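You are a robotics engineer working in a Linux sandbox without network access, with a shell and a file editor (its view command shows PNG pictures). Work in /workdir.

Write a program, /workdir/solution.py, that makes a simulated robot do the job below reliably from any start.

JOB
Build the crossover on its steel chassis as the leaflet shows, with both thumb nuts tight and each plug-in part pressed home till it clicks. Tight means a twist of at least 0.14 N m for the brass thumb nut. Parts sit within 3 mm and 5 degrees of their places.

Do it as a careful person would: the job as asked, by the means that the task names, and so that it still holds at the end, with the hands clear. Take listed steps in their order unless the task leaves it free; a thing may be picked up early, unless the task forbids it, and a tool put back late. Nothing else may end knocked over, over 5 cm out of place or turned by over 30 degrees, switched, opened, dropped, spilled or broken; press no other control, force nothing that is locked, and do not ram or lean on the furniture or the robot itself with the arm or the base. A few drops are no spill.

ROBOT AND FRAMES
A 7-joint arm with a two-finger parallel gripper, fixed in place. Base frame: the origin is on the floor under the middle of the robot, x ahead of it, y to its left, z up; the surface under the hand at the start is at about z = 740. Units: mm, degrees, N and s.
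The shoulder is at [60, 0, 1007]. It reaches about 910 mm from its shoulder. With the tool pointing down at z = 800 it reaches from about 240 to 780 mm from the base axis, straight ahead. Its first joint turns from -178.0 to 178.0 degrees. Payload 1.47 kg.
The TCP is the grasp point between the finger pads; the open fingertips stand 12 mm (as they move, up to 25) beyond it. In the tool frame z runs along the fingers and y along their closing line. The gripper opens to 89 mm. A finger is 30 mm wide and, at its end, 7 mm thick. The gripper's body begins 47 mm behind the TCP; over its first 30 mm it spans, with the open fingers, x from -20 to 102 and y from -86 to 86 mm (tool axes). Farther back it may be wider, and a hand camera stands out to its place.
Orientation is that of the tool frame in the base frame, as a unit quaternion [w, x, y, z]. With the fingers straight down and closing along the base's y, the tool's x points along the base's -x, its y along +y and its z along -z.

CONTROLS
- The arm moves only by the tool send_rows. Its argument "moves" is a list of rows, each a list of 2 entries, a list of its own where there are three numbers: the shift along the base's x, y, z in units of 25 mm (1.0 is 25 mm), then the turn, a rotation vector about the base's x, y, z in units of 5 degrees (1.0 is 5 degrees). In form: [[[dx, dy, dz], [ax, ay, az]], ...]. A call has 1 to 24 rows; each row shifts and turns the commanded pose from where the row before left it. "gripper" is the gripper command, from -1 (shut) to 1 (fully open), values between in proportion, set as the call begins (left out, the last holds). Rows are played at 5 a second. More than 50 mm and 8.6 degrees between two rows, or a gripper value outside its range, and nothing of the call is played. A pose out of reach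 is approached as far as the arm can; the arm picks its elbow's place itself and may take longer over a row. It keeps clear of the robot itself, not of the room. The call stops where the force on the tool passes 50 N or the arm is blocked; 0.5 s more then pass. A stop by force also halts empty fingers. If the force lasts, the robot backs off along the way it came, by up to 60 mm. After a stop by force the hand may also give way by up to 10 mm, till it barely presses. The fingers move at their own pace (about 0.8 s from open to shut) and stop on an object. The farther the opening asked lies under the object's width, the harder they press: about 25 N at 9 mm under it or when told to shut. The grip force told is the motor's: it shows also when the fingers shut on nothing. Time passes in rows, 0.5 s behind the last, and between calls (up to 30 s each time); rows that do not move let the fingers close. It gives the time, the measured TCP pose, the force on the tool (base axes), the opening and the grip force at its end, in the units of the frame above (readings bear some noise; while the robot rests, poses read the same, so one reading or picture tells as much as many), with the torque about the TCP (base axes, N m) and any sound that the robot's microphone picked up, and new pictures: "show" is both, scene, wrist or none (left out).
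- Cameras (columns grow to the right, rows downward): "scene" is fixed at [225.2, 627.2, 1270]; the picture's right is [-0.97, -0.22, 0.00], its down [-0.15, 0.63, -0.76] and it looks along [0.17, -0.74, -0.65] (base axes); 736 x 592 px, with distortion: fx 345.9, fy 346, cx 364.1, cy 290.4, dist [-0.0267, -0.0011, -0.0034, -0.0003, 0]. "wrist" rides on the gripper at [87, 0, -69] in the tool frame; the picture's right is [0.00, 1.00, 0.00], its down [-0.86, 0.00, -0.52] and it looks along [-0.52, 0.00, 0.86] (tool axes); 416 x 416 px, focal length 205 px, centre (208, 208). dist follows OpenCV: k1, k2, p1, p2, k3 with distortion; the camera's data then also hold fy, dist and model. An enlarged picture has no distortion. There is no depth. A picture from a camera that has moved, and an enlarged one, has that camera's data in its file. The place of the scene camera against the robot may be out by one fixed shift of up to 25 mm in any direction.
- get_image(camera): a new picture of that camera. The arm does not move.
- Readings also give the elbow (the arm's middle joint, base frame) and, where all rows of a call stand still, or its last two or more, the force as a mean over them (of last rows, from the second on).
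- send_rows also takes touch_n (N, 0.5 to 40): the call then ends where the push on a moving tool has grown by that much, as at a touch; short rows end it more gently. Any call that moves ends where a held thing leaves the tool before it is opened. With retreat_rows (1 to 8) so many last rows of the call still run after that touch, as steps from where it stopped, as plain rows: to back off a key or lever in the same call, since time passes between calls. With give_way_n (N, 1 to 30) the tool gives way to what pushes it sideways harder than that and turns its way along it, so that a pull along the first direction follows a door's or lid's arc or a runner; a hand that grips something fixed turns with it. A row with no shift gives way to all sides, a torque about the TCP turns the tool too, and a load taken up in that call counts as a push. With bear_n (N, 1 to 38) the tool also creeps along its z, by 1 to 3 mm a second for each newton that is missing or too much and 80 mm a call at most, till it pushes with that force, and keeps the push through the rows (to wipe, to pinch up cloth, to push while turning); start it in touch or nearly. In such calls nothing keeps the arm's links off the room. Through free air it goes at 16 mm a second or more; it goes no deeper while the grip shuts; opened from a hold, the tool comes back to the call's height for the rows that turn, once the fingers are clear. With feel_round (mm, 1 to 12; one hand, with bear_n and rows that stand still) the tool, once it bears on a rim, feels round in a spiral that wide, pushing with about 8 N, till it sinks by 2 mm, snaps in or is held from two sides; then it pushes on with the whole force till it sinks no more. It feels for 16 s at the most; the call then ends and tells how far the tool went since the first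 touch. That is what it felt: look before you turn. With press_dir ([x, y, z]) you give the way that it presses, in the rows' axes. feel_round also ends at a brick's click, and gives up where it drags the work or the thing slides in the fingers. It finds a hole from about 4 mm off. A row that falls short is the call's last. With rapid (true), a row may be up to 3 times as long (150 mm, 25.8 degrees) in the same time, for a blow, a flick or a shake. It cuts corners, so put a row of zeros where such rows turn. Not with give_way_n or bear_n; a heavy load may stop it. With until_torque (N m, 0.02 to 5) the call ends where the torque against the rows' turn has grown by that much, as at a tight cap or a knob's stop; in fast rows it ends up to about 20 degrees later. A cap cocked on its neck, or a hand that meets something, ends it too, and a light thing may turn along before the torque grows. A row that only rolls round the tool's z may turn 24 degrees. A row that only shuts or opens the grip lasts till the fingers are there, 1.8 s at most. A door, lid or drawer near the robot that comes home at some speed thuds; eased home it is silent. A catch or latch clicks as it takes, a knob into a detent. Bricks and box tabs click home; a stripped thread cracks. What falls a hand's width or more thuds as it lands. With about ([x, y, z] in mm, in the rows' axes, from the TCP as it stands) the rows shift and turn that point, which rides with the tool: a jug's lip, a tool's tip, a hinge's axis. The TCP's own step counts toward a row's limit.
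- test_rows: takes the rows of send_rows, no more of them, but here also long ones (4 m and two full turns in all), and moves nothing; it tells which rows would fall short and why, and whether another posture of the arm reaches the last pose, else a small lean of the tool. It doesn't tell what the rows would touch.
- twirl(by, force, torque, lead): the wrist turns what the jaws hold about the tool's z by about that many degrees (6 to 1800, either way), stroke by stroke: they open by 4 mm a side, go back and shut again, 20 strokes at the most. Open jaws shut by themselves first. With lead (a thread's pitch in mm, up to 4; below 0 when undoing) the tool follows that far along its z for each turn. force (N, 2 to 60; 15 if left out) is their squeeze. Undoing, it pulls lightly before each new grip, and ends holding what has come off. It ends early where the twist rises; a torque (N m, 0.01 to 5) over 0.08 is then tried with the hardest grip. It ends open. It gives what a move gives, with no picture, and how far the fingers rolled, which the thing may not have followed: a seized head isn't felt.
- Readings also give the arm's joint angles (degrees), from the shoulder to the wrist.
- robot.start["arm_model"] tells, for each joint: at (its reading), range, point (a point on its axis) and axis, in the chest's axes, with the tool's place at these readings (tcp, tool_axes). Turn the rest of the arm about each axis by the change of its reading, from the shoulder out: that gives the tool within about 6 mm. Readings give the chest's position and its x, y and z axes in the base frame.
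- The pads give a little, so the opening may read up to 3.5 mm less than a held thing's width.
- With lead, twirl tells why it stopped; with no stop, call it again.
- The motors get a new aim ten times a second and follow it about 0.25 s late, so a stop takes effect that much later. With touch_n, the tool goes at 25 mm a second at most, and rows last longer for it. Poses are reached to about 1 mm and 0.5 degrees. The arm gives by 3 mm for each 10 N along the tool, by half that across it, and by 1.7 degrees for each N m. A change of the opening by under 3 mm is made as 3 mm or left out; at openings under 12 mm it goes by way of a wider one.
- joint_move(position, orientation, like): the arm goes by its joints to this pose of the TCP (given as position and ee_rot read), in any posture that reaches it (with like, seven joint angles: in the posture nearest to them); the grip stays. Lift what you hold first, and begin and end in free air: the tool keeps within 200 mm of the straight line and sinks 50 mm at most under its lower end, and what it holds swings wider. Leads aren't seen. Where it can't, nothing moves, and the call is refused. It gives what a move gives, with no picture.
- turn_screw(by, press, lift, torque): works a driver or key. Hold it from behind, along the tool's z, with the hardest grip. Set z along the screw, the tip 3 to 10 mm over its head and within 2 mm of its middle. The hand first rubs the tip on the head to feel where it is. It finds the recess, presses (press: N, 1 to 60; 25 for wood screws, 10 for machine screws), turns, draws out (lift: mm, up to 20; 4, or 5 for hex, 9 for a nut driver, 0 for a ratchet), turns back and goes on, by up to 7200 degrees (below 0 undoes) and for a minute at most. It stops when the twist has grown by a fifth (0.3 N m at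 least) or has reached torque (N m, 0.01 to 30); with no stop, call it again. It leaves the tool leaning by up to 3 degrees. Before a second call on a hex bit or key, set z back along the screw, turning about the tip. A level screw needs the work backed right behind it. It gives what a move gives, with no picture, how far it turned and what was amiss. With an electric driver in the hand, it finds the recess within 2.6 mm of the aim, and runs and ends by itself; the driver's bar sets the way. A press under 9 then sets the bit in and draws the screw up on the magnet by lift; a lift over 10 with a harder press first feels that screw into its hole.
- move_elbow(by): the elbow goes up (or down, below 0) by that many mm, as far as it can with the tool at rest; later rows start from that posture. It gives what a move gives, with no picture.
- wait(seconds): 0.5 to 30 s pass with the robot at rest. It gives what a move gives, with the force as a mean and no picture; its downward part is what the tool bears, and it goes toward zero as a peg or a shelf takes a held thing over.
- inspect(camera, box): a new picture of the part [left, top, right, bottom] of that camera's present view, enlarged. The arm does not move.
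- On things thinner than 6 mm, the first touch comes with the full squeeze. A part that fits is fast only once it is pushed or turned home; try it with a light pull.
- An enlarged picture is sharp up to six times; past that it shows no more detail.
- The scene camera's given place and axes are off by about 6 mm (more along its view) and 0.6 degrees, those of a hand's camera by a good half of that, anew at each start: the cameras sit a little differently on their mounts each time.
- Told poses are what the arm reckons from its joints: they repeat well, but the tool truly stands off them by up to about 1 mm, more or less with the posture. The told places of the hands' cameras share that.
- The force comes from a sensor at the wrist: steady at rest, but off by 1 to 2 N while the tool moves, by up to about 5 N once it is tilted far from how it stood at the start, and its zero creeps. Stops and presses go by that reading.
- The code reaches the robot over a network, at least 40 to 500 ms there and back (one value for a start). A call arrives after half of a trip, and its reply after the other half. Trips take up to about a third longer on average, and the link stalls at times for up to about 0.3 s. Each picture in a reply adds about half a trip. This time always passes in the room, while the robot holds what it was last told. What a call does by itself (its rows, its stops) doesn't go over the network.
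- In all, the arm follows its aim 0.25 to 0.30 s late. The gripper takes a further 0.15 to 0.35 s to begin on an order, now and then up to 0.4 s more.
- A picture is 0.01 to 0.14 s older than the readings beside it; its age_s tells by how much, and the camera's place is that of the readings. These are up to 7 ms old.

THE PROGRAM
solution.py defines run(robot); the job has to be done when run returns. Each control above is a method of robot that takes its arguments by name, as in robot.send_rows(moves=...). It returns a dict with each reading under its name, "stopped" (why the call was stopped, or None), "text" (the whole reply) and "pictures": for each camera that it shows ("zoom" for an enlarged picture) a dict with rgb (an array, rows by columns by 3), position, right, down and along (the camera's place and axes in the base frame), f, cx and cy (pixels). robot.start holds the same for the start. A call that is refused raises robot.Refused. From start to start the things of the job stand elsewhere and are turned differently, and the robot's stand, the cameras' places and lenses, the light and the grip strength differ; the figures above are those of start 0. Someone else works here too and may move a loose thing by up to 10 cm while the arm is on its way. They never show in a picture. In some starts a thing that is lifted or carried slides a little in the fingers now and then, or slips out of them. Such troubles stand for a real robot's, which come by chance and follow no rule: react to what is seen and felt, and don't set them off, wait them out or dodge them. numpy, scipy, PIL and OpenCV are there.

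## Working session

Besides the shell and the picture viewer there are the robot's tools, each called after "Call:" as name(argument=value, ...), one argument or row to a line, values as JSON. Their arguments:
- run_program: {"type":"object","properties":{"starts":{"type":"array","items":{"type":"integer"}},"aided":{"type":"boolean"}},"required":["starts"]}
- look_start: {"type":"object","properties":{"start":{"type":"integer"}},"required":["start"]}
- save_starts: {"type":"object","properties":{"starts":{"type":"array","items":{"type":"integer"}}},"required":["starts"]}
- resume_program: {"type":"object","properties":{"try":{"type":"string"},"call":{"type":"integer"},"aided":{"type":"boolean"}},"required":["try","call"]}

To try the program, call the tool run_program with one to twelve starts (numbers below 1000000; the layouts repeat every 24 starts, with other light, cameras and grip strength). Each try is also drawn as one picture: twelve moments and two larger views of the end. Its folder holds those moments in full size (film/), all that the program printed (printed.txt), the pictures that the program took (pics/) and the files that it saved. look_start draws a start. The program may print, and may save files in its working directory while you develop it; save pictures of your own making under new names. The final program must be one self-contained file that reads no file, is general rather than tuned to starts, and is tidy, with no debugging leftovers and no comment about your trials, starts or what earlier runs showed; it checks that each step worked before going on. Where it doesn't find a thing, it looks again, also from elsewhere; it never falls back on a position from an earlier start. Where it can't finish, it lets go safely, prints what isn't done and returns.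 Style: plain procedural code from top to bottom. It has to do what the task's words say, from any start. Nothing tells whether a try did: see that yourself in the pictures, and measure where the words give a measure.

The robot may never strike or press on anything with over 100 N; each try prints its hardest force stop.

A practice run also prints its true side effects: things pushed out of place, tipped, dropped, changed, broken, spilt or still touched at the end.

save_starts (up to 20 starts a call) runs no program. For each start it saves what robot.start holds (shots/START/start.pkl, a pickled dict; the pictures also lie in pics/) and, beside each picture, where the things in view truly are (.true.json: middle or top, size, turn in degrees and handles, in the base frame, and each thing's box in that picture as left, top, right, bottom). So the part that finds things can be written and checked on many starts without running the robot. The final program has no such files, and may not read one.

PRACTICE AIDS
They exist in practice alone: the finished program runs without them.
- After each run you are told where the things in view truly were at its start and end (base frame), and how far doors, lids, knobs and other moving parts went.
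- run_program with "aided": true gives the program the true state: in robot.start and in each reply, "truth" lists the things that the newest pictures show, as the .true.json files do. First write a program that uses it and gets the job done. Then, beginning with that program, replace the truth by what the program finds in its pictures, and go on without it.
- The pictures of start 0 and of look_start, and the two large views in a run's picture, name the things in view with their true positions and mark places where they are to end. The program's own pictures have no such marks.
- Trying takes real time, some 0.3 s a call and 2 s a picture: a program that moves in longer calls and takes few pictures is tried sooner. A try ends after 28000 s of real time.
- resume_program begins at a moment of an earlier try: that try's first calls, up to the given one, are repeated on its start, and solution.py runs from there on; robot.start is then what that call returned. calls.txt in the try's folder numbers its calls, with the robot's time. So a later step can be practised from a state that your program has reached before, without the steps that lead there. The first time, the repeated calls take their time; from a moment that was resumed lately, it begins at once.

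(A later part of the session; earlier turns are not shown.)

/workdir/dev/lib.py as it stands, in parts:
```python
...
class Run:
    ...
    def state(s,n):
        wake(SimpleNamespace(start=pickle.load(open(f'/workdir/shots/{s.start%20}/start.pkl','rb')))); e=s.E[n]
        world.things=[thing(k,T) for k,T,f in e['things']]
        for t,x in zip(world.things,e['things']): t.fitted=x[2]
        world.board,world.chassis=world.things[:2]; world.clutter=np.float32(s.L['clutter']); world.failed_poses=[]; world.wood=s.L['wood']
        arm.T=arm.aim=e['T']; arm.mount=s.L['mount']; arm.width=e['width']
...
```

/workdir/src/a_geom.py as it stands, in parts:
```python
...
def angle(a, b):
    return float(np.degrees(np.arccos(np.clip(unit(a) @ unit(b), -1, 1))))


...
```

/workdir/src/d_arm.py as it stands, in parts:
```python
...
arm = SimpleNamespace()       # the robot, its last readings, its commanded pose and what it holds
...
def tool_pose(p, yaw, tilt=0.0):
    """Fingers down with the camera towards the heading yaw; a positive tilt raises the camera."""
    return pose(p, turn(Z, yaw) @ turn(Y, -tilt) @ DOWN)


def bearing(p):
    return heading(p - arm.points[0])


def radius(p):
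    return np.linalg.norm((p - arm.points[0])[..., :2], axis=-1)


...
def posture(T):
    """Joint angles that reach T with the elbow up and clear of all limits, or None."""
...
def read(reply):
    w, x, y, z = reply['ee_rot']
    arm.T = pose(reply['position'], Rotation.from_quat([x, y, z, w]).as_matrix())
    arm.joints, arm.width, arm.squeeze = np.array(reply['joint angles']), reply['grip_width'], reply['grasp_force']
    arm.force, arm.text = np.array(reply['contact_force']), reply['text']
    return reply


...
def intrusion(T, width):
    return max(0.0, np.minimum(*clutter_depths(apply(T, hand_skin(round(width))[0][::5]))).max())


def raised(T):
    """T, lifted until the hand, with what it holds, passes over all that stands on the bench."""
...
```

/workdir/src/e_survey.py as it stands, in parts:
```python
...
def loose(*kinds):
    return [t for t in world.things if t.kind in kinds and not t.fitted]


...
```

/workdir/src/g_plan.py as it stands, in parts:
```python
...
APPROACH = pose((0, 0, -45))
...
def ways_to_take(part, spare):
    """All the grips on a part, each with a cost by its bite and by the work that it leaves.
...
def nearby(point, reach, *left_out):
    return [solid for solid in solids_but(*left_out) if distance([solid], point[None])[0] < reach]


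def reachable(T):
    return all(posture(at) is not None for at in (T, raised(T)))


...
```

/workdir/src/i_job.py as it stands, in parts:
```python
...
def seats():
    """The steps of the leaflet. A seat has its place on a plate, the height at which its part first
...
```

View /tmp/m.png

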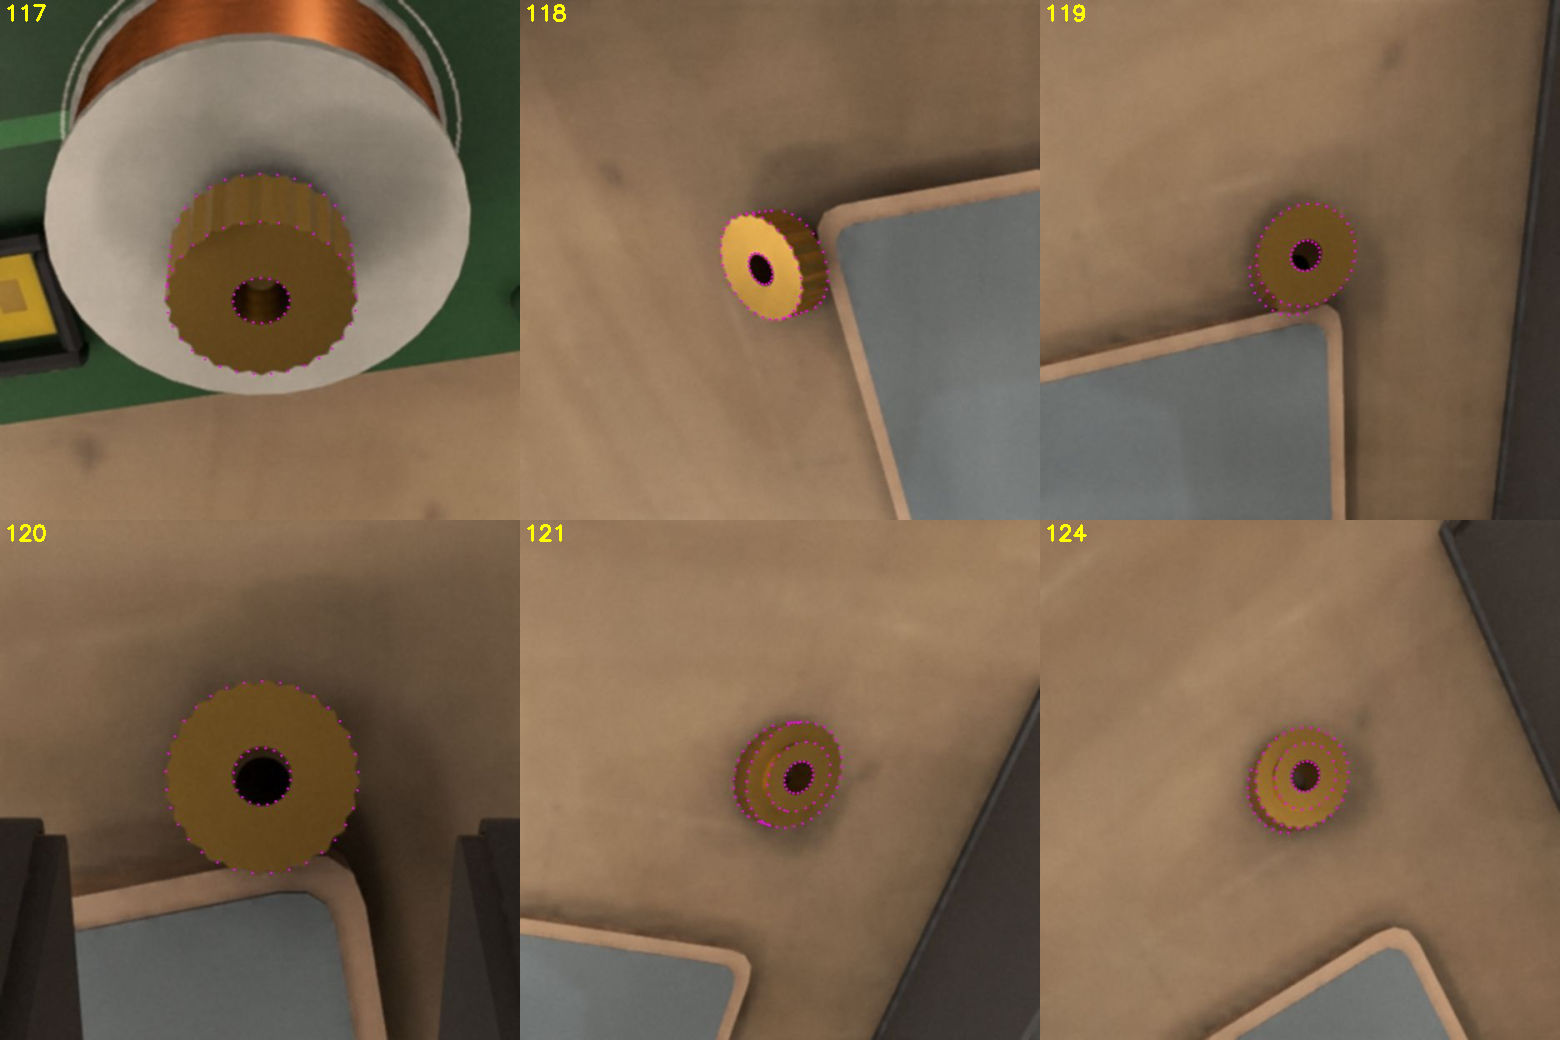

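View /workdir/runs/025_start137/film.png

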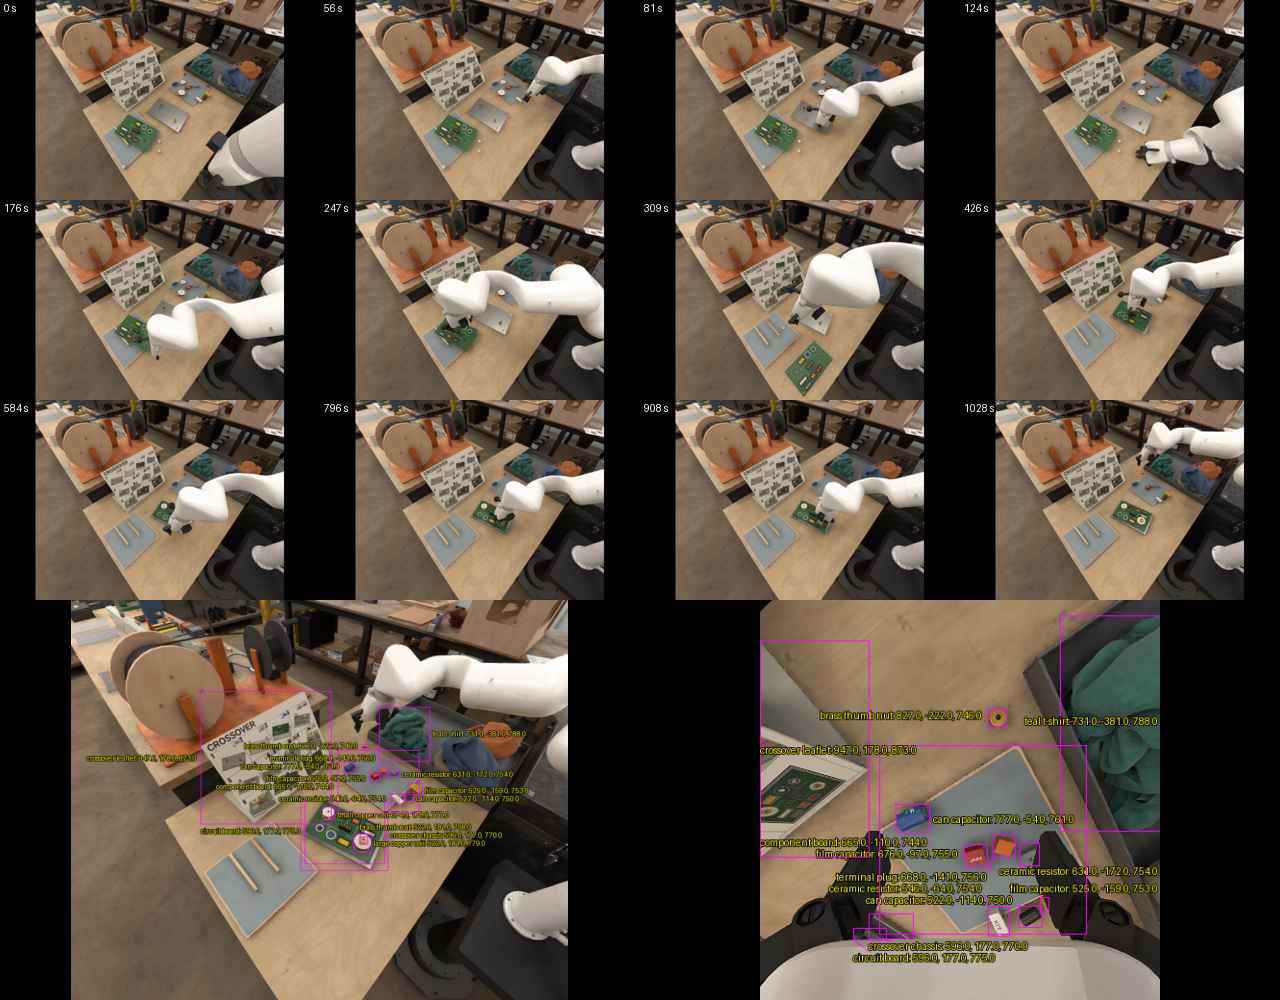

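```bash
cd /workdir && cat > /tmp/t2.py <<'E'
exec(open('/workdir/dev/lib.py').read())
R=Run('025_start137'); print([n for n in R.E if 530<n<550])
R.state(544)
p=[t for t in loose('nut')][0]; print(p.T, radius(p.T[:3,3]), p.shape.solids[p.shape.grip], p.shape.size)
seat=[x for x in seats() if x.kind=='nut'][1]
plans=ways_to_take(p,seat.spare); print(len(plans))
from collections import Counter
c=Counter(); solids=nearby(p.T[:3,3],170)
for pl in plans[::7]:
    a=posture(pl.T) is not None
    c[(round(angle(pl.T[:3,2],-Z)/5)*5,a, a and posture(raised(pl.T)) is not None, a and reachable(pl.T@APPROACH))]+=1
for k in sorted(c): print(k,c[k])
b=bearing(p.T[:3,3])
for tilt in range(0,65,5):
    T=tool_pose(p.T[:3,3]+Z*20,b,tilt); print(tilt,posture(T),posture(raised(T)),raised(T)[2,3]-T[2,3], intrusion(T,30))
for r in range(700,960,20):
    q=arm.points[0]*(1,1,0)+np.array([r,0,765.])
    print(r,[t for t in range(0,65,5) if posture(tool_pose(q,0,t)) is not None])
E
OMP_NUM_THREADS=1 python3 /tmp/t2.py; sed -n 200,290p src/d_arm.py
```

```text
[534, 536, 538, 540, 542, 544, 546, 548]
[[  -1.      0.      0.    827.  ]
 [   0.      1.      0.   -222.42]
 [  -0.      0.     -1.    746.5 ]
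 [   0.      0.      0.      1.  ]] 798.6670938879925 (array([[1. , 0. , 0. , 0. ],
       [0. , 1. , 0. , 0. ],
       [0. , 0. , 1. , 1.5],
       [0. , 0. , 0. , 1. ]]), array([10.8, 10.8,  5. ]), True) [21.6 21.6 13. ]
24
(15, False, False, False) 4
0 None None 77.28877434122978 0.0
5 None None 77.92454872906455 0.0
10 None None 78.3744375531254 0.0
15 None None 78.63501688781093 0.0
20 None None 78.70430356704207 0.0
25 [-16.17  68.19   0.    52.66   0.02  34.14  -0.01] [-16.17  60.41   0.    53.75   0.01  40.82  -0.01] 78.58177027735337 0.0
30 [-16.17  64.99   0.    61.44   0.02  23.56  -0.01] [-16.17  56.68   0.    63.14   0.02  30.18  -0.01] 78.85926912574973 0.0
35 [-16.17  63.31   0.    67.77   0.03  13.91  -0.02] [-16.17  54.42   0.    70.18   0.02  20.39  -0.02] 78.99628820443172 0.0
40 [-16.17  62.86   0.    72.12   0.06   5.02  -0.05] [-16.17  53.28   0.    75.57   0.04  11.14  -0.03] 78.93926513479835 0.0
45 [-16.16  63.19   0.    75.29   0.12  -3.48  -0.1 ] [-16.16  53.12   0.    79.51   0.08   2.37  -0.07] 78.68863389684088 0.0
50 [-16.18  64.32   0.    77.17  -0.07 -11.5    0.07] [-16.16  53.71   0.    82.37   0.05  -6.09  -0.04] 78.24630194561553 0.0
55 [-16.18  66.11   0.    77.98  -0.04 -19.09   0.04] [-16.17  54.98   0.    84.23  -0.01 -14.22   0.02] 77.61563569435828 0.0
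60 None [-16.18  57.04   0.    84.82  -0.04 -21.87   0.04] 76.80143489404804 0.0
700 [0, 5, 10, 15, 20, 25, 30, 35, 40, 45, 50]
720 [5, 10, 15, 20, 25, 30, 35, 40, 45, 50]
740 [10, 15, 20, 25, 30, 35, 40, 45, 50]
760 [15, 20, 25, 30, 35, 40, 45, 50]
780 [20, 25, 30, 35, 40, 45, 50]
800 [25, 30, 35, 40, 45, 50]
820 [30, 35, 40, 45, 50]
840 [40, 45, 50]
860 []
880 []
900 []
920 []
940 []
        stopped = control('joint_move', position=goal[:3, 3].tolist(), orientation=[w, x, y, z], like=joints.tolist())['stopped']
    except Setback as refusal:
        note('refused', halvings, arm.joints, joints, refusal)
        halfway = (arm.joints + joints) / 2
        if halvings:
            swing_to(forward(halfway)[0], halfway, halvings - 1)
            return swing_to(goal, joints, halvings - 1)
        stopped = follow([*path_to(joints)[1:-1], goal])
    if stopped:
        raise Setback(f'a swing was cut short: {stopped}')


def rise(width=None):
    """Lifts the hand clear of everything, and only then sets its opening. Fingers that have lost their part
    may have shut on a pin, so they slacken first."""
    if not arm.held and arm.squeeze > 5:
        grip(arm.width + 10)
    if (raised(arm.aim) - arm.aim)[2, 3] > 3:
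        move(raised(arm.aim), pace=20)
    if width is not None and abs(width - arm.width) > 2:
        grip(width)


def cross(end):
    """Goes across to a raised pose, higher where the arm's own path would sag. Tells whether there was a way."""
    joints = posture(end)
    sags = np.array([(raised(T) - T)[2, 3] for T in path_to(joints)])
    for first, last in sorted(itertools.product((0, 15, 35, 60, 100, 160), repeat=2), key=lambda lifts: lifts[0] * 1.1 + lifts[1]):
        above = shifted(end, Z * last)
        if (sags - np.linspace(first, last, len(sags))).max() < 7 and posture(above) is not None:
            if first:
                move(shifted(arm.aim, Z * first))
            if first or last or np.abs(joints - arm.joints).max() > 20 or follow([end]):
                swing_to(above, posture(above))
            if last:
                move(end)
            return True
    return False


def travel(goal, width=None):
    """Straight up, across and gently down to the goal; if need be, by way of a place high over the bench."""
    rise(width)
    end, yaw = raised(goal), bearing(arm.aim[:3, 3])
    if posture(end) is None:
        raise Setback('a place is out of reach')
    if not cross(end) and not (cross(tool_pose(turn(Z, yaw) @ (500, 0, world.table + 280), yaw)) and cross(end)):
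        raise Setback('there is no clear way')
    if (end - goal)[2, 3] > 1:
        move(goal, pace=5, touch_n=8)


def wake(robot):
    described, chest = robot.start['arm_model'], np.array(robot.start['chest position'])
    arm.robot, arm.held, arm.hold, arm.mount = robot, None, None, np.eye(4)
    arm.rest, arm.limits = np.array(described['at']), np.array(described['range'])
    arm.points, arm.axes = np.array(described['point']) + chest, unit(described['axis'])
    arm.rest_tool = pose(described['tcp'] + chest, Rotation.from_matrix(np.array(described['tool_axes']).T).as_matrix())
    read(robot.start)
    arm.aim = arm.T
    world.table, world.clutter = 740.0, np.full(CELLS.shape[:2], -999, np.float32)
    world.things, world.lost, world.failed_poses, world.kept_free = [], [], [], []
    world.uncovered, world.searches = False, 0
    told = as_view(robot.start['pictures']['wrist'], 0, arm.mount).told
    arm.offset = (told @ inverse(CAMERA) - arm.T)[:3, 3]


def snap(box):
    """An enlarged picture from the wrist camera, with the hand's own outline masked."""
    view = as_view(arm.robot.inspect(camera='wrist', box=[int(round(b)) for b in box])['pictures']['zoom'], arm.offset, arm.mount)
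    view.tool, view.width = view.told @ inverse(CAMERA), arm.width
    mask_hand(view)
    return view


def mask_hand(view):
    for solid in finger_solids(view.width) + body_solids(view.width)[:1]:
        corners = project(view, apply(view.tool, skin([solid], 200)))
        cv2.fillConvexPoly(view.masked, cv2.convexHull(np.int32(np.clip(corners, -5000, 5000))), 1)
    grow = 2 * int(view.f * 0.008) + 1
    view.masked = cv2.dilate(view.masked, np.ones((grow, grow), np.uint8))


def snap_at(point, half_size):
    """A picture of what lies within half_size mm of a point."""
    start = arm.robot.start['pictures']['wrist']
    side = start['rgb'].shape[0]
    seen = apply(inverse(arm.T @ CAMERA @ arm.mount), point)
    half = np.clip(half_size * start['f'] / seen[2], side / 12 + 1, side / 2)
    u, v = np.clip(seen[:2] / seen[2] * start['f'] + (start['cx'], start['cy']), half, side - half)
    return snap((u - half, v - half, u + half, v + half))
```

```bash
cd /workdir && cat src/h_act.py
```

```text
# ---------------------------------------------------------------- handling

WIDE = (48, 0, 368, 320)      # the part of the wrist camera's picture that shows the work round the fingers


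def still(rows):
    return [[[0, 0, 0], [0, 0, 0]]] * rows


def settle(goal):
    """Goes down to a nearby pose as exactly as the motors allow."""
    move(goal, goal, pace=4, touch_n=8)
    if height_over(goal) > 2.5:
        raise Setback('something is in the way')
    for _ in range(3):
        if np.linalg.norm((arm.T - goal)[:2, 3]) > 0.35:
            move(goal)


def squared(part, hold):
    """A part's pose in the hand once the pads have centred it and laid its sides against them."""
    S = part.shape.solids[part.shape.grip][0]
    middle = apply(hold, S[:3, 3]) * (1, 0, 1)
    return pose(middle, swing(hold[:3, :3] @ squarest(part.shape, hold[1, :3]), Y) @ hold[:3, :3]) @ inverse(S)


def grasp(part, plan):
    """Shuts the fingers on a part as planned, after a last look from just above it."""
    world.failed_poses.append(plan.T)
    travel(plan.T @ APPROACH, plan.opening)
    view = snap_at(part.T[:3, 3], 20 + 0.45 * part.shape.size.max())
    T, support = fit(part.shape, part.T, [view], (3, 2, 1.5, 1, 0.7, 0.7), (3, 3, 0.05, 0.05, 0.05, 3), solids_but(part))
    note('hover', part.kind, support, (T - part.T)[:3, 3], shown=[(view, part.shape, T)])
    if support < 0.25:
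        raise Setback(f'the {part.kind} is no longer there')
    goal, part.T = T @ inverse(part.T) @ plan.T, T
    stopped = follow([goal @ pose(-40 * Z), goal], pace=4, touch_n=4)
    if np.linalg.norm((arm.T - goal)[:3, 3]) > max(2.5, min(plan.bite - 4, 7)):
        move(arm.aim @ APPROACH, pace=12)
        raise Setback(f'the fingers met something at the {part.kind}: {stopped}')
    at = arm.T
    grip(0)
    note('grip', part.kind, arm.width - plan.width, (at - goal)[:3, 3])
    if not -4 < arm.width - plan.width < 2 + plan.play:
        grip(plan.opening)
        move(arm.aim @ APPROACH, pace=12)
        raise Setback(f'the fingers did not close on the {part.kind} as they should')
    arm.held, arm.hold, arm.gripped, arm.lean = part, squared(part, inverse(at) @ part.T), arm.width, plan.lean
    world.failed_poses.pop()


def pick(part, plan):
    grasp(part, plan)
    move(shifted(arm.aim, 15 * Z), pace=8)
    if arm.force[2] < -7:
        world.failed_poses.append(plan.T)
        follow([shifted(arm.aim, -15 * Z)], pace=3, touch_n=25)
        let_go(plan.opening - arm.gripped)
        raise Setback(f'what was taken for the {part.kind} is too heavy')


def let_go(gap):
    arm.held.T, arm.held = arm.T @ arm.hold, None
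    grip(min(arm.gripped + gap, OPEN))
    rise()


def put_down():
    """Sets the held part on the bare bench, where it settles on the face that is nearest to down.
    If that leaves it as it was, the pose counts as one that has failed."""
    part, was, goal = arm.held, arm.held.T, free_place(arm.lean)
    world.failed_poses.append(goal)
    travel(shifted(goal, 24 * Z))
    follow([shifted(goal, 0.3 * Z)], pace=2.5, touch_n=3)
    check_held()
    note('put', part.kind, (arm.T @ arm.hold)[:3, 3], height_over(goal))
    let_go(14)
    face = squarest(part.shape, part.T[2, :3])
    part.T = part.T @ pose(R=swing(face, part.T[2, :3]))
    part.T = shifted(part.T, Z * (world.table - underside(placed(part.T, part.shape.solids))))
    part.sure = face[2] > 0.9 and part.kind in SOCKETS
    if np.linalg.norm((part.T - was)[:2, 3]) > 30 or angle(part.T[:3, 2], was[:3, 2]) > 20:
        world.failed_poses.pop()


def push_free(part):
    """Pushes a part that is hemmed in towards open space."""
    at, width, shift = plan_push(part)
    travel(at, width)
    follow([shifted(at, shift)], pace=3, touch_n=6)
    part.T = shifted(part.T, (arm.T - at)[:3, 3] * 0.8)
    move(shifted(arm.aim, -2 * unit(shift)))


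def slipped():
    return arm.width < arm.gripped - 4


def check_held():
    if slipped():
        raise Setback(f'the {arm.held.kind} has slipped out')


def snap_held():
    return snap(WIDE) if arm.held is world.board else snap_at((arm.T @ arm.hold)[:3, 3] - 12 * Z, 42)


def measure_hold(views):
    """Finds how the held part sits between the pads now; it may have slid or swung, but that needs clear signs."""
    part, own, fits = arm.held, [SimpleNamespace(**{**vars(view), 'T': CAMERA @ arm.mount}) for view in views], []
    for x, z, by in itertools.product((0, 3, -3), (0, 3, 6, -3), (0, 7, -7)):
        guess = nudged(arm.hold, np.array([x, 0, z, 0, np.radians(by), 0]))
        T, support = fit(part.shape, guess, own, (2, 1.5, 1, 0.7, 0.5, 0.5), (1, 0.2, 1, 0.1, 2, 0.1), finger_solids(arm.width))
        step = difference(arm.hold, T)
        slide = np.linalg.norm(step[:3]) + 25 * np.linalg.norm(step[3:])
        fits.append((support - min(0.04 * slide, 0.08 + 0.01 * slide), support, T))
    _, support, hold = max(fits, key=lambda f: f[0])
    note('hold', part.kind, support, (hold - arm.hold)[:3, 3], np.degrees(rotvec(hold[:3, :3] @ arm.hold[:3, :3].T)), shown=[(own[-1], part.shape, hold)])
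    if support < 0.3 or angle(hold[:3, 2], arm.hold[:3, 2]) > 4:
        raise Setback(f'the {part.kind} sits askew in the fingers')
    arm.hold = hold


def line_up(seat):
    """Brings the held part just over its seat by what the camera shows of both. Gives the hand's pose when it is home."""
    part, plate, seat.approached = arm.held, base(), True
    spin = at_seat(part, arm.hold, arm.width, seat)
    if spin is None:
        raise Setback(f'there is no room at the seat of the {part.kind}')
    home = pose(seat.place, turn(Z, spin))
    travel(shifted(seat.plate.T @ home @ inverse(arm.hold), Z * (seat.entry + 26)))
    views = [snap_held()]
    move(shifted(arm.aim, -12 * Z), pace=5, touch_n=8)
    check_held()
    views.append(snap_held())
    measure_hold(views)
    part.T = arm.T @ arm.hold
    if part is not world.board:
        views[0] = snap(WIDE)
        T, support = polish(plate.shape, plate.T, views, (4, 4, 0.3, 0.05, 0.05, 2), solids_but(plate))
        note('plate', plate.kind, support, (T @ inverse(plate.T) @ seat.plate.T @ home - seat.plate.T @ home)[:3, 3], shown=[(v, plate.shape, T) for v in views])
        if support < 0.3:
            raise Setback(f'the {plate.kind} is not where it was')
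        place_plate(plate, T)
    goal = seat.plate.T @ home @ inverse(arm.hold)
    settle(shifted(goal, Z * (seat.entry + 3)))
    return goal


def height_over(goal):
    return (arm.T - goal)[2, 3]


def home_below(goal):
    """The held part's home, taken straight under where it has found its way in."""
    home = goal @ arm.hold
    return shifted(home, (arm.T @ arm.hold - home)[:3, 3] * (1, 1, 0))


def lower(goal, beyond=0.0):
    """Goes straight down until the held part touches, or a little beyond its home."""
    follow([shifted(arm.aim, -Z * (height_over(goal) + beyond))], pace=2, touch_n=3)
    note('down', height_over(goal), (arm.T - goal)[:2, 3], arm.force)


def feel_in(force):
    """Presses down, feeling round for the way in. Tells whether something snapped."""
    control('send_rows', moves=still(6), bear_n=force, feel_round=3, press_dir=[0, 0, -1])
    snapped = 'snap' in arm.text.partition('heard')[2].split('\n')[0] or 'click' in arm.text
    if arm.force[2] > 4:
        move(shifted(arm.aim, Z * 0.3 * (arm.force[2] - 2)))
    return snapped


def sits_home(part, higher=0):
    """Whether the pictures show a part where it has been put, or straight over that and no higher than given."""
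    point, size = part.T[:3, 3], part.shape.size.max()
    for afresh in (False, True):
        views = look_twice(point, compass(60), 20 + size / 2, 110 + size / 2) if afresh else [snap_at(point, 20 + size / 2)]
        slack = (1, 1, 2, 2, 2, 2) if afresh else (0.3, 0.3, 2, 0.5, 0.5, 1)
        fits = [fit(part.shape, shifted(part.T, Z * up), views, (3, 2, 1.5, 1, 0.7, 0.7), slack, solids_but(part)) for up in (0, 4, 8)]
        T, support = max(fits, key=lambda f: f[1])
        note('home', part.kind, support, (T - part.T)[:3, 3], angle(T[:3, 2], Z), shown=[(v, part.shape, T) for v in views])
        off = (T - part.T)[:3, 3] - Z * np.clip((T - part.T)[2, 3], 0, higher)
        if support > 0.3 and np.linalg.norm(off) < 2.5 and angle(T[:3, 2], Z) < 4:
            return True
    return False


def lies_flat(board):
    """Whether the board lies level on its spacers; if so, it tells from now on where the chassis is."""
    home = board.T
    sight(board)
    seen = board.T
    if abs((seen - home)[2, 3]) < 2.5 and np.linalg.norm((seen - home)[:2, 3]) < 9 and angle(seen[:3, 2], Z) < 1.2:
        board.T, board.fitted = home, True
        place_plate(board, seen)
    return board.fitted


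def slip_on(seat):
    """Lowers a spacer, a coil or the board over its pin or studs; one that slips out on the way may drop home.
    A brush on the way is passed over: only a part that sinks no further is felt in."""
    part, goal = arm.held, line_up(seat)
    for _ in range(6):
        was = height_over(goal)
        lower(goal, 1.5)
        if height_over(goal) < 3 or slipped():
            home = goal @ arm.hold if part is world.board else home_below(goal)
            let_go(8)
            part.T = home
            rise(OPEN)
            if lies_flat(part) if part is world.board else sits_home(part):
                return
            raise Setback(f'the {part.kind} does not lie flat on its seat')
        if was - height_over(goal) < 1.5:
            feel_in(8)
            note('felt', height_over(goal), (arm.T - goal)[:2, 3], arm.force)
    raise Setback(f'the {part.kind} does not go on')


def plug_in(seat):
    """Presses a part into its socket until it clicks."""
    part = arm.held
    for force in (26, 30, 34):
        goal = line_up(seat)
        lower(goal)
        check_held()
        snapped = 'snap' in arm.text or feel_in(force)
        note('pressed', snapped, height_over(goal), (arm.T - goal)[:2, 3], arm.force)
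        if snapped:
            let_go(8)
            part.T = goal @ arm.hold
            rise(OPEN)
            sits_home(part)
            return
    raise Setback(f'the {part.kind} does not click home')


def over_nut(nut, height):
    """The hand upright round a nut that stands height over its home, with the fingertips level with its head's lower edge."""
    return pose(nut.T[:3, 3] + Z * (fingertip(nut.shape.size[0]) - 3.3 + height), swing(arm.T[:3, 2], -Z) @ arm.T[:3, :3])


def unscrew(nut):
    for _ in range(4):
        control('twirl', by=-1080, lead=-PITCH)
        if arm.width < arm.gripped + 3:
            arm.held, arm.hold = nut, inverse(over_nut(nut, 0)) @ nut.T
            return


def run_down(goal, height):
    """Turns the held nut, which stands height over its home, until the torque has twice in a row reached its mark.
    One that binds early is taken off again."""
    nut, arm.held, tight = arm.held, None, 0
    nut.T = home_below(goal)
    for by in [300] + [720] * 9:
        reply = control('twirl', by=by, lead=PITCH, torque=TIGHT)
        height = max(height - PITCH * reply['fingers rolled'] / 360, 0)
        tight = tight + 1 if 'torque asked' in (reply['stopped'] or '') else 0
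        note('twirl', height, (arm.T - over_nut(nut, height))[:3, 3], arm.force, reply['fingers rolled'])
        if slipped():
            rise(OPEN)
            if not sits_home(nut, THREAD + 1):
                break
            travel(pose(over_nut(nut, height)[:3, 3], goal[:3, :3]), arm.gripped + 10)
        elif tight < 2:
            move(over_nut(nut, height), pace=8)
        else:
            rise(OPEN)
            if sits_home(nut) or height < 1:
                return
            travel(pose(over_nut(nut, height)[:3, 3], goal[:3, :3]), arm.gripped + 10)
            unscrew(nut)
            raise Setback('the nut binds on its stud')
    lose(nut)
    raise Setback('the nut does not run down its stud')


def thread_catches():
    """Turns the held nut a little under a light press, and tells by a light pull whether it is on the thread."""
    control('send_rows', moves=still(4) + [[[0, 0, 0], [0, 0, -4]]] * 5, bear_n=3, give_way_n=1)
    at = arm.T
    follow([shifted(at, 7 * Z)], pace=1.5, touch_n=8)
    note('pull', height_over(at), arm.force)
    if height_over(at) > 2:
        return False
    move(at)
    return True


def screw_on(seat):
    """Starts a nut on its stud and runs it down. The fingers hold on until the thread has caught, or the nut might topple."""
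    goal = line_up(seat)
    for again in range(4):
        lower(goal)
        check_held()
        if again or height_over(goal) > THREAD + 1.2:
            feel_in(4)
            note('felt', height_over(goal), (arm.T - goal)[:2, 3], arm.force)
        if thread_catches():
            return run_down(goal, THREAD - PITCH / 4)
        move(shifted(goal, Z * (seat.entry + 3)))
    raise Setback('the nut does not catch its thread')


def shortfall(T):
    """How far the chassis at T stands too far off for the hand to work on it from straight above."""
    return max(radius(apply(T, [(x, y, 0) for x, y in PINS])).max() - 700, 0)


def pulls(T):
    """The ways to pull the chassis at T by a stud's collar, each with its outcome; the other stud follows a little."""
    studs = apply(T, [(x, y, 0) for x, y, _ in STUDS.values()])
    for (near, far), by, length in itertools.product((studs, studs[::-1]), range(-60, 61, 20), (14, 28, 42)):
        pull = turn(Z, bearing(T[:3, 3]) + by) @ -X * length
        yield near, pull, pose(near + pull, swing(far - near, far - near - 0.8 * pull)) @ pose(-near) @ T


def in_the_way(T):
    """The loose parts that the chassis would touch at T."""
    parts = loose(*NEEDED)
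    gaps = distance([(T, world.chassis.shape.size / 2 + 50 * Z, False)], np.array([t.T[:3, 3] for t in parts]).reshape(-1, 3))
    return [t for t, gap in zip(parts, gaps) if gap < 8 + t.shape.size.max() / 2]


def plan_drag():
    """The first of a row of pulls that brings the chassis near enough and keeps it clear of other things;
    also where the chassis will end. Loose parts count for less, as they can be set aside."""
    room = room_round((world.clutter > 0) | footprints([t for t in world.things if t.kind in (*MATS, 'board')], 0))
    rim = frame_edge(0, 0, 0, *world.chassis.shape.size[:2], gap=5)[:, 0]

    def effort(T):
        return 10 + 0.15 * max(14 - on_map(room, apply(T, rim)).min(), 0) ** 2 + 15 * len(in_the_way(T))

    routes = []
    for stud, pull, T in pulls(world.chassis.T):
        grips = (tool_pose(stud + Z * (fingertip(18) + 4), heading(-pull), tilt) for tilt in (0, 10, 20, 30))
        at = next((G for G in grips if reachable(G) and clearance(G, 34, solids_but(world.chassis)) > 1), None)
        if at is not None:
            routes.append((effort(T), T, (at, pull, T)))
    if not routes:
        raise Setback('the chassis is out of reach')
    for depth in range(7):
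        routes = sorted(routes, key=lambda route: route[0] + (1 + depth) * shortfall(route[1]) + 0.2 * radius(route[1][:3, 3]))[:12]
        if depth == 6 or not shortfall(routes[0][1]):
            return *routes[0][2], routes[0][1]
        routes = [(cost + effort(then), then, first) for cost, T, first in routes for _, _, then in pulls(T)]


def drag(at, pull, T):
    travel(at, 34)
    grip(0)
    follow([shifted(arm.aim, pull)], pace=5, touch_n=25)
    note('drag', pull, arm.width, arm.force, (arm.T - at)[:3, 3])
    grip(34)
    place_plate(world.chassis, T)
    sight(world.chassis)
```

```bash
cd /workdir && grep '^\*' runs/025_start150/trace.txt | sed -n '/INJECT/,$p' | head -50; cat src/f_look.py
```

```text
* 416 INJECT topple [-9.5 -4.8 0.00]
* 420 SETBACK the nut has slipped out
* 432 examine nut 0.40 [630.3 275.1 797.0] [-0.26 -0.17 0.95] 0.44 pic[102, 103]
* 436 seat nut 0.10 0.31 [-0.19 0.64 9.6] 0.59 pic[104, 105]
* 440 examine nut 0.44 [708.0 -113.2 753.5] [0.00 -0.01 1.00] 0.47 pic[106, 107]
* 440 plan nut [0.00 -0.00 1.00] 1.51 True 0 -6.7 0.00
* 444 hover nut 0.75 [0.07 -0.39 -0.00] pic[108]
* 446 grip nut 0.00 [0.10 0.09 0.93]
* 452 hold nut 0.50 [-0.10 0.03 0.00] [0.00 0.15 -0.00] pic[109]
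* 453 plate board 0.61 [-0.29 -0.08 -0.18] pic[110, 111]
* 454 SETBACK something is in the way
* 459 put nut [420.5 320.8 746.4] -0.14
* 466 sight board 0.66 0.66 0.22 [605.9 216.4 766.6] [0.62 -0.46 0.04] -99.8 [0.00 0.00 1.00] pic[112, 113]
* 470 seat nut 0.11 0.32 [-0.12 -0.64 6.0] 1.37 pic[114, 115]
* 474 examine nut 0.44 [420.8 320.6 746.3] [-0.02 0.01 1.00] 0.55 pic[116, 117]
* 474 plan nut [-0.00 0.00 1.00] 1.45 True 0 0.43 0.00
* 478 hover nut 0.66 [0.15 0.49 -0.00] pic[118]
* 480 grip nut 0.00 [-0.80 0.40 0.33]
* 486 hold nut 0.49 [0.22 0.05 0.43] [0.00 0.54 -0.00] pic[119]
* 487 plate board 0.60 [-0.40 0.72 -0.07] pic[120, 121]
* 488 SETBACK something is in the way
* 493 put nut [421.2 320.1 746.7] 0.13
* 500 sight board 0.59 0.59 0.20 [606.0 216.3 766.7] [0.57 -0.86 0.10] -99.8 [-0.00 -0.00 1.00] pic[122, 123]
* 504 seat nut 0.11 0.31 [-0.25 -0.73 5.6] 1.00 pic[124, 125]
* 508 examine nut 0.51 [421.1 319.5 746.5] [-0.01 0.00 1.00] 0.64 pic[126, 127]
* 508 plan nut [-0.00 0.00 1.00] 1.51 True 0 -6.9 0.00
* 512 hover nut 0.66 [0.38 0.32 -0.00] pic[128]
* 514 grip nut 0.30 [0.45 0.08 0.03]
* 520 hold nut 0.46 [0.38 0.03 0.54] [-0.00 0.42 0.00] pic[129]
* 521 plate board 0.60 [-0.64 0.53 0.03] pic[130, 131]
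* 522 SETBACK a move was cut short: stopped in row 4: the force on the tool changed by as much as was asked; the commanded pose now lies on the row's line, as far along as the tool got
* 527 put nut [419.9 319.7 746.8] 0.21
* 534 sight board 0.54 0.54 0.19 [605.8 216.3 766.6] [0.57 -0.58 0.02] -99.8 [-0.00 0.00 1.00] pic[132, 133]
* 538 seat nut 0.11 0.30 [-0.41 -0.27 3.6] 0.97 pic[134, 135]
* 542 examine nut 0.32 [419.8 318.9 746.3] [-0.00 0.04 1.00] 0.40 pic[136, 137]
* 542 plan nut [-0.00 0.00 1.00] 1.50 True 0 5.2 0.00
* 546 hover nut 0.65 [0.35 0.53 -0.00] pic[138]
* 548 grip nut 0.30 [-0.43 -0.05 -0.17]
* 554 hold nut 0.49 [0.10 0.05 0.29] [0.00 0.49 -0.00] pic[139]
* 555 plate board 0.61 [-0.53 0.42 -0.21] pic[140, 141]
* 556 SETBACK a move was cut short: stopped in row 4: the force on the tool changed by as much as was asked; the commanded pose now lies on the row's line, as far along as the tool got
* 561 put nut [420.3 320.1 747.5] 0.94
* 568 sight board 0.58 0.58 0.20 [605.8 216.3 766.8] [0.60 -0.48 0.23] -99.8 [-0.00 0.00 1.00] pic[142, 143]
* 572 seat nut 0.11 0.31 [-0.75 -0.14 3.3] 0.95 pic[144, 145]
* 572 SETBACK that may not be the nut
* 580 examine nut 0.47 [419.5 319.5 745.6] [-0.00 0.00 1.00] 0.51 pic[146, 147]
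* 584 seat nut 0.10 0.34 [-0.53 -0.37 5.9] 1.24 pic[148, 149]
* 588 examine nut 0.48 [419.3 319.7 745.8] [0.01 -0.01 1.00] 0.52 pic[150, 151]
* 588 plan nut [0.00 -0.00 1.00] 1.49 True 0 4.4 0.00
* 592 hover nut 0.66 [0.39 -0.05 -0.00] pic[152]

# ---------------------------------------------------------------- looking

STATIONS = ([(545 + 45 * (abs(y) < 300), y, 25) for y in range(-270, 451, 180)]
            + [(460, y, 5) for y in range(540, -361, -180)])      # x, y and tilt of the hand


def station(x, y, tilt, height=270):
    """A pose to look from, drawn in towards the robot as far as the arm needs."""
    poses = [tool_pose((x * share, y * share, world.table + height), 0, tilt) for share in np.arange(1, 0.7, -0.03)]
    return next((T for T in poses if posture(raised(T)) is not None), poses[-1])


def calibrate_camera():
    """Finds how the camera sits on its mount, from the outlines of the open fingers against the bench."""
    lines = [((-11, 44.6, 11), (11, 44.6, 11)), ((-15, 44.6, 7), (-15, 44.6, -22)),
             ((14.8, 47.6, 10.7), (14.8, 50.6, 10.7)), ((14.8, 52, 9), (14.8, 52, -4))]
    fingers = model([line_edge(*np.multiply(line, (1, side, 1)), X, X, 0.7) for line in lines for side in (-1, 1)], [])
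    views, slack = [], (5, 5, 5, 0.03, 0.03, 0.03)
    for x, y, tilt in STATIONS[2::-1]:
        travel(station(x, y, tilt), OPEN)
        for side in (-1, 1):
            views.append(snap_at(apply(arm.T, (0, 45 * side, 0)), 42))
            views[-1].T, views[-1].masked = CAMERA, views[-1].masked * 0
    guesses = itertools.product((-8, -4, 0, 4, 8), (-6, -3, 0, 3, 6), (-8, -4, 0, 4, 8))
    rough = sorted((fit(fingers, pose(guess), views[:4], (3, 2, 1), slack) for guess in guesses), key=lambda f: -f[1])
    T, support = max((fit(fingers, T, views, (1.5, 1, 0.7, 0.7, 0.5), slack) for T, _ in rough[:8]), key=lambda f: f[1])
    note('calib', support, T[:3, 3])
    if support < 0.45:
        raise Setback('the fingers cannot be made out in the pictures')
    arm.mount = inverse(T @ CAMERA) @ CAMERA


def tour(stations):
    views = []
    for place in stations:
        travel(station(*place), OPEN)
        views.append(snap((88, 0, 328, 240)))
    return views


def toned(views):
    for view in views:
        set_tones(view)
    return views


def missing():
    """How many parts of each kind have not been found."""
    counts = {kind: count - sum(t.kind == kind for t in world.things) for kind, count in NEEDED.items()}
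    return {kind: count for kind, count in counts.items() if count > 0}


def plates_area():
    return footprints([world.chassis], 6) | footprints([world.board], -4)


def gather(views, area, trusted=1.0):
    """Adds the missing parts that some views show to what is known; a find that scores less than trusted has to stand a close look.
    The chassis and the board, where much looks like a part, are searched last."""
    for patch, floor in ((area & ~plates_area(), world.table), (area & plates_area(), base().T[2, 3] + 5)):
        for part in find_parts(missing(), views, patch, floor + 15):
            if part.kind in missing() and stands_free(part, world.things):
                try:
                    if part.score > trusted or (look_closely(part) and stands_free(part, world.things)):
                        world.things.append(part)
                except Setback:
                    rise()


def survey():
    """Looks over the whole bench and finds all that is in view."""
    views = tour(STATIONS)
    world.wood, world.things = wood_colour(views), []
    layers = [from_above(view, world.table + 10) for view in toned(views)]
    for kind in ('board', 'chassis', *MATS):
        world.things.append(find_plate(kind, views, layers, world.things))
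    world.board, world.chassis = world.things[:2]
    world.chassis.fitted = True
    map_clutter(layers)
    gather(views, ~plates_area(), CLEAR)


def look_round(point, reach):
    """Looks for the missing parts within reach of a point."""
    x = np.clip(point[0] - 40, 430, 560)
    views = toned(tour([(x, np.clip(point[1], -330, 480) + side * 70, np.clip((point[0] - 480) / 10, 0, 25)) for side in (-1, 1)]))
    gather(views, np.linalg.norm(CELLS - point[:2], axis=2) < reach)


def look_everywhere():
    """Looks for the missing parts all over the bench, each time from other places and with less doubt."""
    aside, height = (90, 0, 45)[world.searches % 3], (270, 220)[world.searches % 2]
    views = toned(tour([(x + 10, y - aside, tilt + 5, height) for x, y, tilt in [(560, 600, 20), *STATIONS]]))
    gather(views, np.full(CELLS.shape[:2], True))
    world.searches += 1


def look_at(point, sides, half_size, height=150):
    """A picture of a point from above, with the camera off to whichever of the sides is easiest."""
    choices, now = [], roll_of(arm.aim)
    for side, roll, tilt in itertools.product(sides, (now, *range(-140, 141, 20)), (0, 15, 30, 45)):
        eye = point + side + height * Z
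        T = tool_pose(eye, bearing(eye) + roll, tilt) @ pose(-CAMERA[:3, 3])
        u, v, depth = apply(inverse(T @ CAMERA), point)
        if max(abs(u), -v) < depth - half_size and v < 0.12 * depth:
            high = raised(T)
            cost = abs(roll - now) + 0.3 * abs(roll) + 2 * tilt + 3 * (high - T)[2, 3] + 0.2 * np.linalg.norm((T - arm.aim)[:3, 3])
            choices.append((cost, high))
    for _, T in sorted(choices, key=lambda choice: choice[0]):
        if posture(T) is not None:
            travel(T, OPEN)
            return toned([snap_at(point, half_size)])[0]
    raise Setback('there is no place to look from')


def look_twice(point, sides, half_size, height=150):
    """Two pictures of a point, from as far apart as the arm allows."""
    first = look_at(point, sides, half_size, height)
    others = [side for side in compass(55, 12) if np.linalg.norm((point + side - first.T[:3, 3])[:2]) > 100]
    try:
        return [first, look_at(point, others, half_size, height)]
    except Setback:
        return [first, look_at(point, compass(70), half_size, height + 25)]


def facing(part, view, normal):
    """How squarely a view sees the face of a part that has this normal."""
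    return float(unit(apply(inverse(part.T), view.T[:3, 3]) - normal * part.shape.size / 2) @ normal)


def face_colours(part, view, points):
    return np.log(sample(view.rgb, project(view, apply(part.T, points))) + 12.0)


def top_evidence(part, view):
    """Above 0 where a view shows that a part's z points to its top, below 0 where to its bottom.
    The print on a box sits nearer its top; a can's top bears a disc, and the plug's two screws."""
    length, width, height = part.shape.size
    if part.kind in PRINTED:
        side = max(Y, -Y, key=lambda normal: facing(part, view, normal))
        rows = np.linspace(-height / 2 + 2, height / 2 - 2, 24)
        grid = [[(x, side[1] * width / 2, z) for x in np.arange(-length / 2 + 3, length / 2 - 3, 0.4)] for z in rows]
        ink = np.linalg.norm(np.diff(face_colours(part, view, grid), axis=1), axis=2).mean(1)
        plain = np.percentile(ink, 20) + 1e-3
        ink = np.maximum(ink - 1.3 * plain, 0)
        return np.clip(ink @ rows / (ink.sum() + 3 * plain) / 1.5, -1, 1) * np.clip(4 * facing(part, view, side) - 0.8, 0, 1)
    end, ring = max(Z, -Z, key=lambda normal: facing(part, view, normal)), np.array(compass(1, 12))
    if part.shape.is_round:
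        marks, plain = ring * 0.17 * length, ring * 0.39 * length
    else:
        marks, plain = np.r_[ring - 5.5 * X, ring + 5.5 * X], np.r_[ring - 5 * Y, ring + 5 * Y, ring]
    marks, plain = (np.median(face_colours(part, view, points + end * height / 2)[:, 0], 0) for points in (marks, plain))
    marked = np.clip((np.linalg.norm(marks - plain) - 0.28) / 0.14, -1, 1)
    return end[2] * marked * np.clip(5 * facing(part, view, end) - 1.2, 0, 1)


def telling_sides(part):
    """From where to look at a part so as to tell its top from its bottom."""
    normal = part.T[:3, 1 if part.kind in PRINTED else 2]
    if part.kind not in SOCKETS or part.sure or abs(normal[2]) > 0.7:
        return compass(65)
    return [turn(Z, by) @ unit(normal * (1, 1, 0)) * 100 for by in (-20, 0, 20, 160, 180, 200)]


def find_top(part, views):
    """Turns a part's pose so that its z points to its top; a spacer or coil may go either way up."""
    evidence = part.T[2, 2] if part.kind != 'nut' else 1
    if part.kind in SOCKETS:
        evidence = sum(top_evidence(part, view) for view in views) + part.sure * part.T[2, 2] * (abs(part.T[2, 2]) > 0.9)
        for _ in range(2):
            if abs(evidence) < 0.7:
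                part.sure = False
                sides = [side for side in telling_sides(part) if np.linalg.norm((part.T[:3, 3] + side - views[-1].T[:3, 3])[:2]) > 60]
                views = views + [look_at(part.T[:3, 3], sides, 50, 135)]
                evidence += top_evidence(part, views[-1])
    if evidence < 0:
        part.T = part.T @ pose(R=turn(X, 180))


def on_floor(shape, T):
    """A pose set exactly on the bench or the mat, if it is near that height."""
    gaps = np.array(floors_near(T[:3, 3])) - underside(placed(T, shape.solids))
    gap = gaps[np.abs(gaps).argmin()]
    return shifted(T, Z * gap * (abs(gap) < 3.2))


def rested(part, views):
    """A part's pose, laid flat unless the pictures clearly show that it leans; shadows can feign a slight lean."""
    up = part.T[2, :3]
    face = squarest(part.shape, up)
    flat = on_floor(part.shape, part.T @ pose(R=swing(face, up)))
    if 4 < angle(face, up) < 15:
        flat, support = fit(part.shape, flat, views, (1.5, 1, 0.7, 0.5, 0.5), (3, 3, 1, 0.05, 0.05, 10))
        if support > part.support - (0.25 if angle(face, up) < 9 else 0.05):
            return on_floor(part.shape, flat)
    return flat if angle(face, up) <= 4 else on_floor(part.shape, part.T)


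def look_closely(part):
    """Measures a loose part, and those next to it, from close by. Gives the views, or None if it is not there."""
    point = part.T[:3, 3]
    views = look_twice(point, telling_sides(part), 62)
    seen = recognise(part.kind, views, point, 13.5, 1.0)
    if np.linalg.norm((seen.T - part.T)[:2, 3]) > 7:
        seen = max(seen, recognise(part.kind, views, seen.T[:3, 3], 13.5, 1.0), key=lambda t: t.score)
    note('examine', part.kind, seen.score, seen.T[:3, 3], seen.T[:3, 2], seen.support, shown=[(v, seen.shape, seen.T) for v in views])
    new_on_top = perched(seen.T) and not (part.tries and perched(part.T))
    enough = (CLEAR if new_on_top else 0.35 if part.kind == 'spacer' else FAINT) * (1 - 0.08 * min(world.searches, 4))
    if seen.support < enough or seen.score < 0.3 * seen.support or not stands_free(seen, [t for t in world.things if t.fitted]):
        return None
    part.T, part.score = rested(seen, views), seen.score
    for other in [t for t in loose(*NEEDED) if t is not part and np.linalg.norm(t.T[:3, 3] - point) < 55]:
        seen = recognise(other.kind, views, other.T[:3, 3], 13.5, 1.0)
        if seen.score > 0.3 and stands_free(seen, [t for t in world.things if t.fitted or t is part]):
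            other.T, other.score = rested(seen, views), seen.score
    return views


def examine(part):
    views = look_closely(part)
    if not views:
        lose(part)
        raise Setback(f'the {part.kind} is not where it was')
    find_top(part, views)


def dropped_on(seat):
    """The spacer, coil or nut that has slipped from the fingers onto its pin or stud, or None."""
    shape, home = MODELS[seat.kind], seat.plate.T @ pose(seat.place)
    views, built = look_twice(home[:3, 3], compass(60), 50, 135), solids_but(*loose(*NEEDED))
    fits = [fit(shape, shifted(home, Z * up), views, (3, 2, 1.5, 1, 0.7, 0.7), (1.5, 1.5, 2, 4, 4, 4), built) for up in (0, 3, 6, 9)]
    T, support = max(fits, key=lambda f: f[1])
    note('seat', seat.kind, support, colour_match(seat.kind, T, views), (T - home)[:3, 3], angle(T[:3, 2], Z), shown=[(v, shape, T) for v in views])
    if support < 0.4 or colour_match(seat.kind, T, views) < 0.1:
        return None
    for twin in [t for t in loose(seat.kind) if np.linalg.norm((t.T - T)[:3, 3]) < 12]:
        forget(twin)
    world.things.append(thing(seat.kind, T))
    return world.things[-1]


def base():
    """The uppermost plate of what has been built."""
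    return world.board if world.board.fitted else world.chassis


def place_plate(plate, T):
    """Takes a new pose of the chassis or the board; what has been built moves as one, and stays level."""
    if plate.fitted:
        T = pose((*T[:2, 3], plate.T[2, 3]), turn(Z, heading(T[:3, 0])))
    change = T @ inverse(plate.T)
    for t in world.things:
        if t is plate or (t.fitted and plate.fitted):
            t.T = change @ t.T


def sight(plate):
    """Measures the chassis or the board from two sides; if it isn't there, the whole bench is searched for it.
    Which way round it lies is settled by the lead that one way has gained over all looks."""
    slack = (9, 9, 0.5, 0.05, 0.05, 9) if plate.fitted else (9, 9, 5, 5, 5, 9)
    for afresh in (False, True):
        if afresh:
            views, plate.lead = toned(tour(STATIONS)), 0.0
            known = [world.board] if plate is world.chassis else []
            place_plate(plate, find_plate(plate.kind, views, [from_above(view, world.table + 10) for view in views], known).T)
        views, best = look_twice(plate.T[:3, 3], compass(60), 135, 210), [(plate.T, 0.0)] * 2
        for shift, by in itertools.product([0 * X, *compass(11, 6)], (0, 6, -6)):
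            for way in (0, 1):
                guess = plate.T @ pose(shift, turn(Z, by + 180 * way))
                found = fit(plate.shape, guess, views, (7, 5, 4, 3, 2, 1.4, 1, 0.8, 0.8), slack, solids_but(plate))
                best[way] = max(best[way], found, key=lambda f: f[1])
            if max(support for _, support in best) > 0.48:
                break
        else:
            if not plate.fitted:
                found = polish(plate.shape, by_sockets(views, plate.T), views, slack, solids_but(plate))
                way = int(found[0][:3, 0] @ plate.T[:3, 0] < 0)
                best[way] = max(best[way], found, key=lambda f: f[1])
        lead = plate.lead + best[0][1] - best[1][1]
        T, plate.score = polish(plate.shape, best[int(lead < 0)][0], views, slack, solids_but(plate))
        note('sight', plate.kind, plate.score, best[0][1], best[1][1], T[:3, 3], (T - plate.T)[:3, 3], heading(T[:3, 0]), T[:3, 2], shown=[(v, plate.shape, T) for v in views])
        if plate.score > FAINT:
            plate.lead = min(abs(lead), 0.2)
            return place_plate(plate, T)
    raise Setback(f'the {plate.kind} is not to be seen')


def measure(part):
    sight(part) if part is world.board else examine(part)
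```

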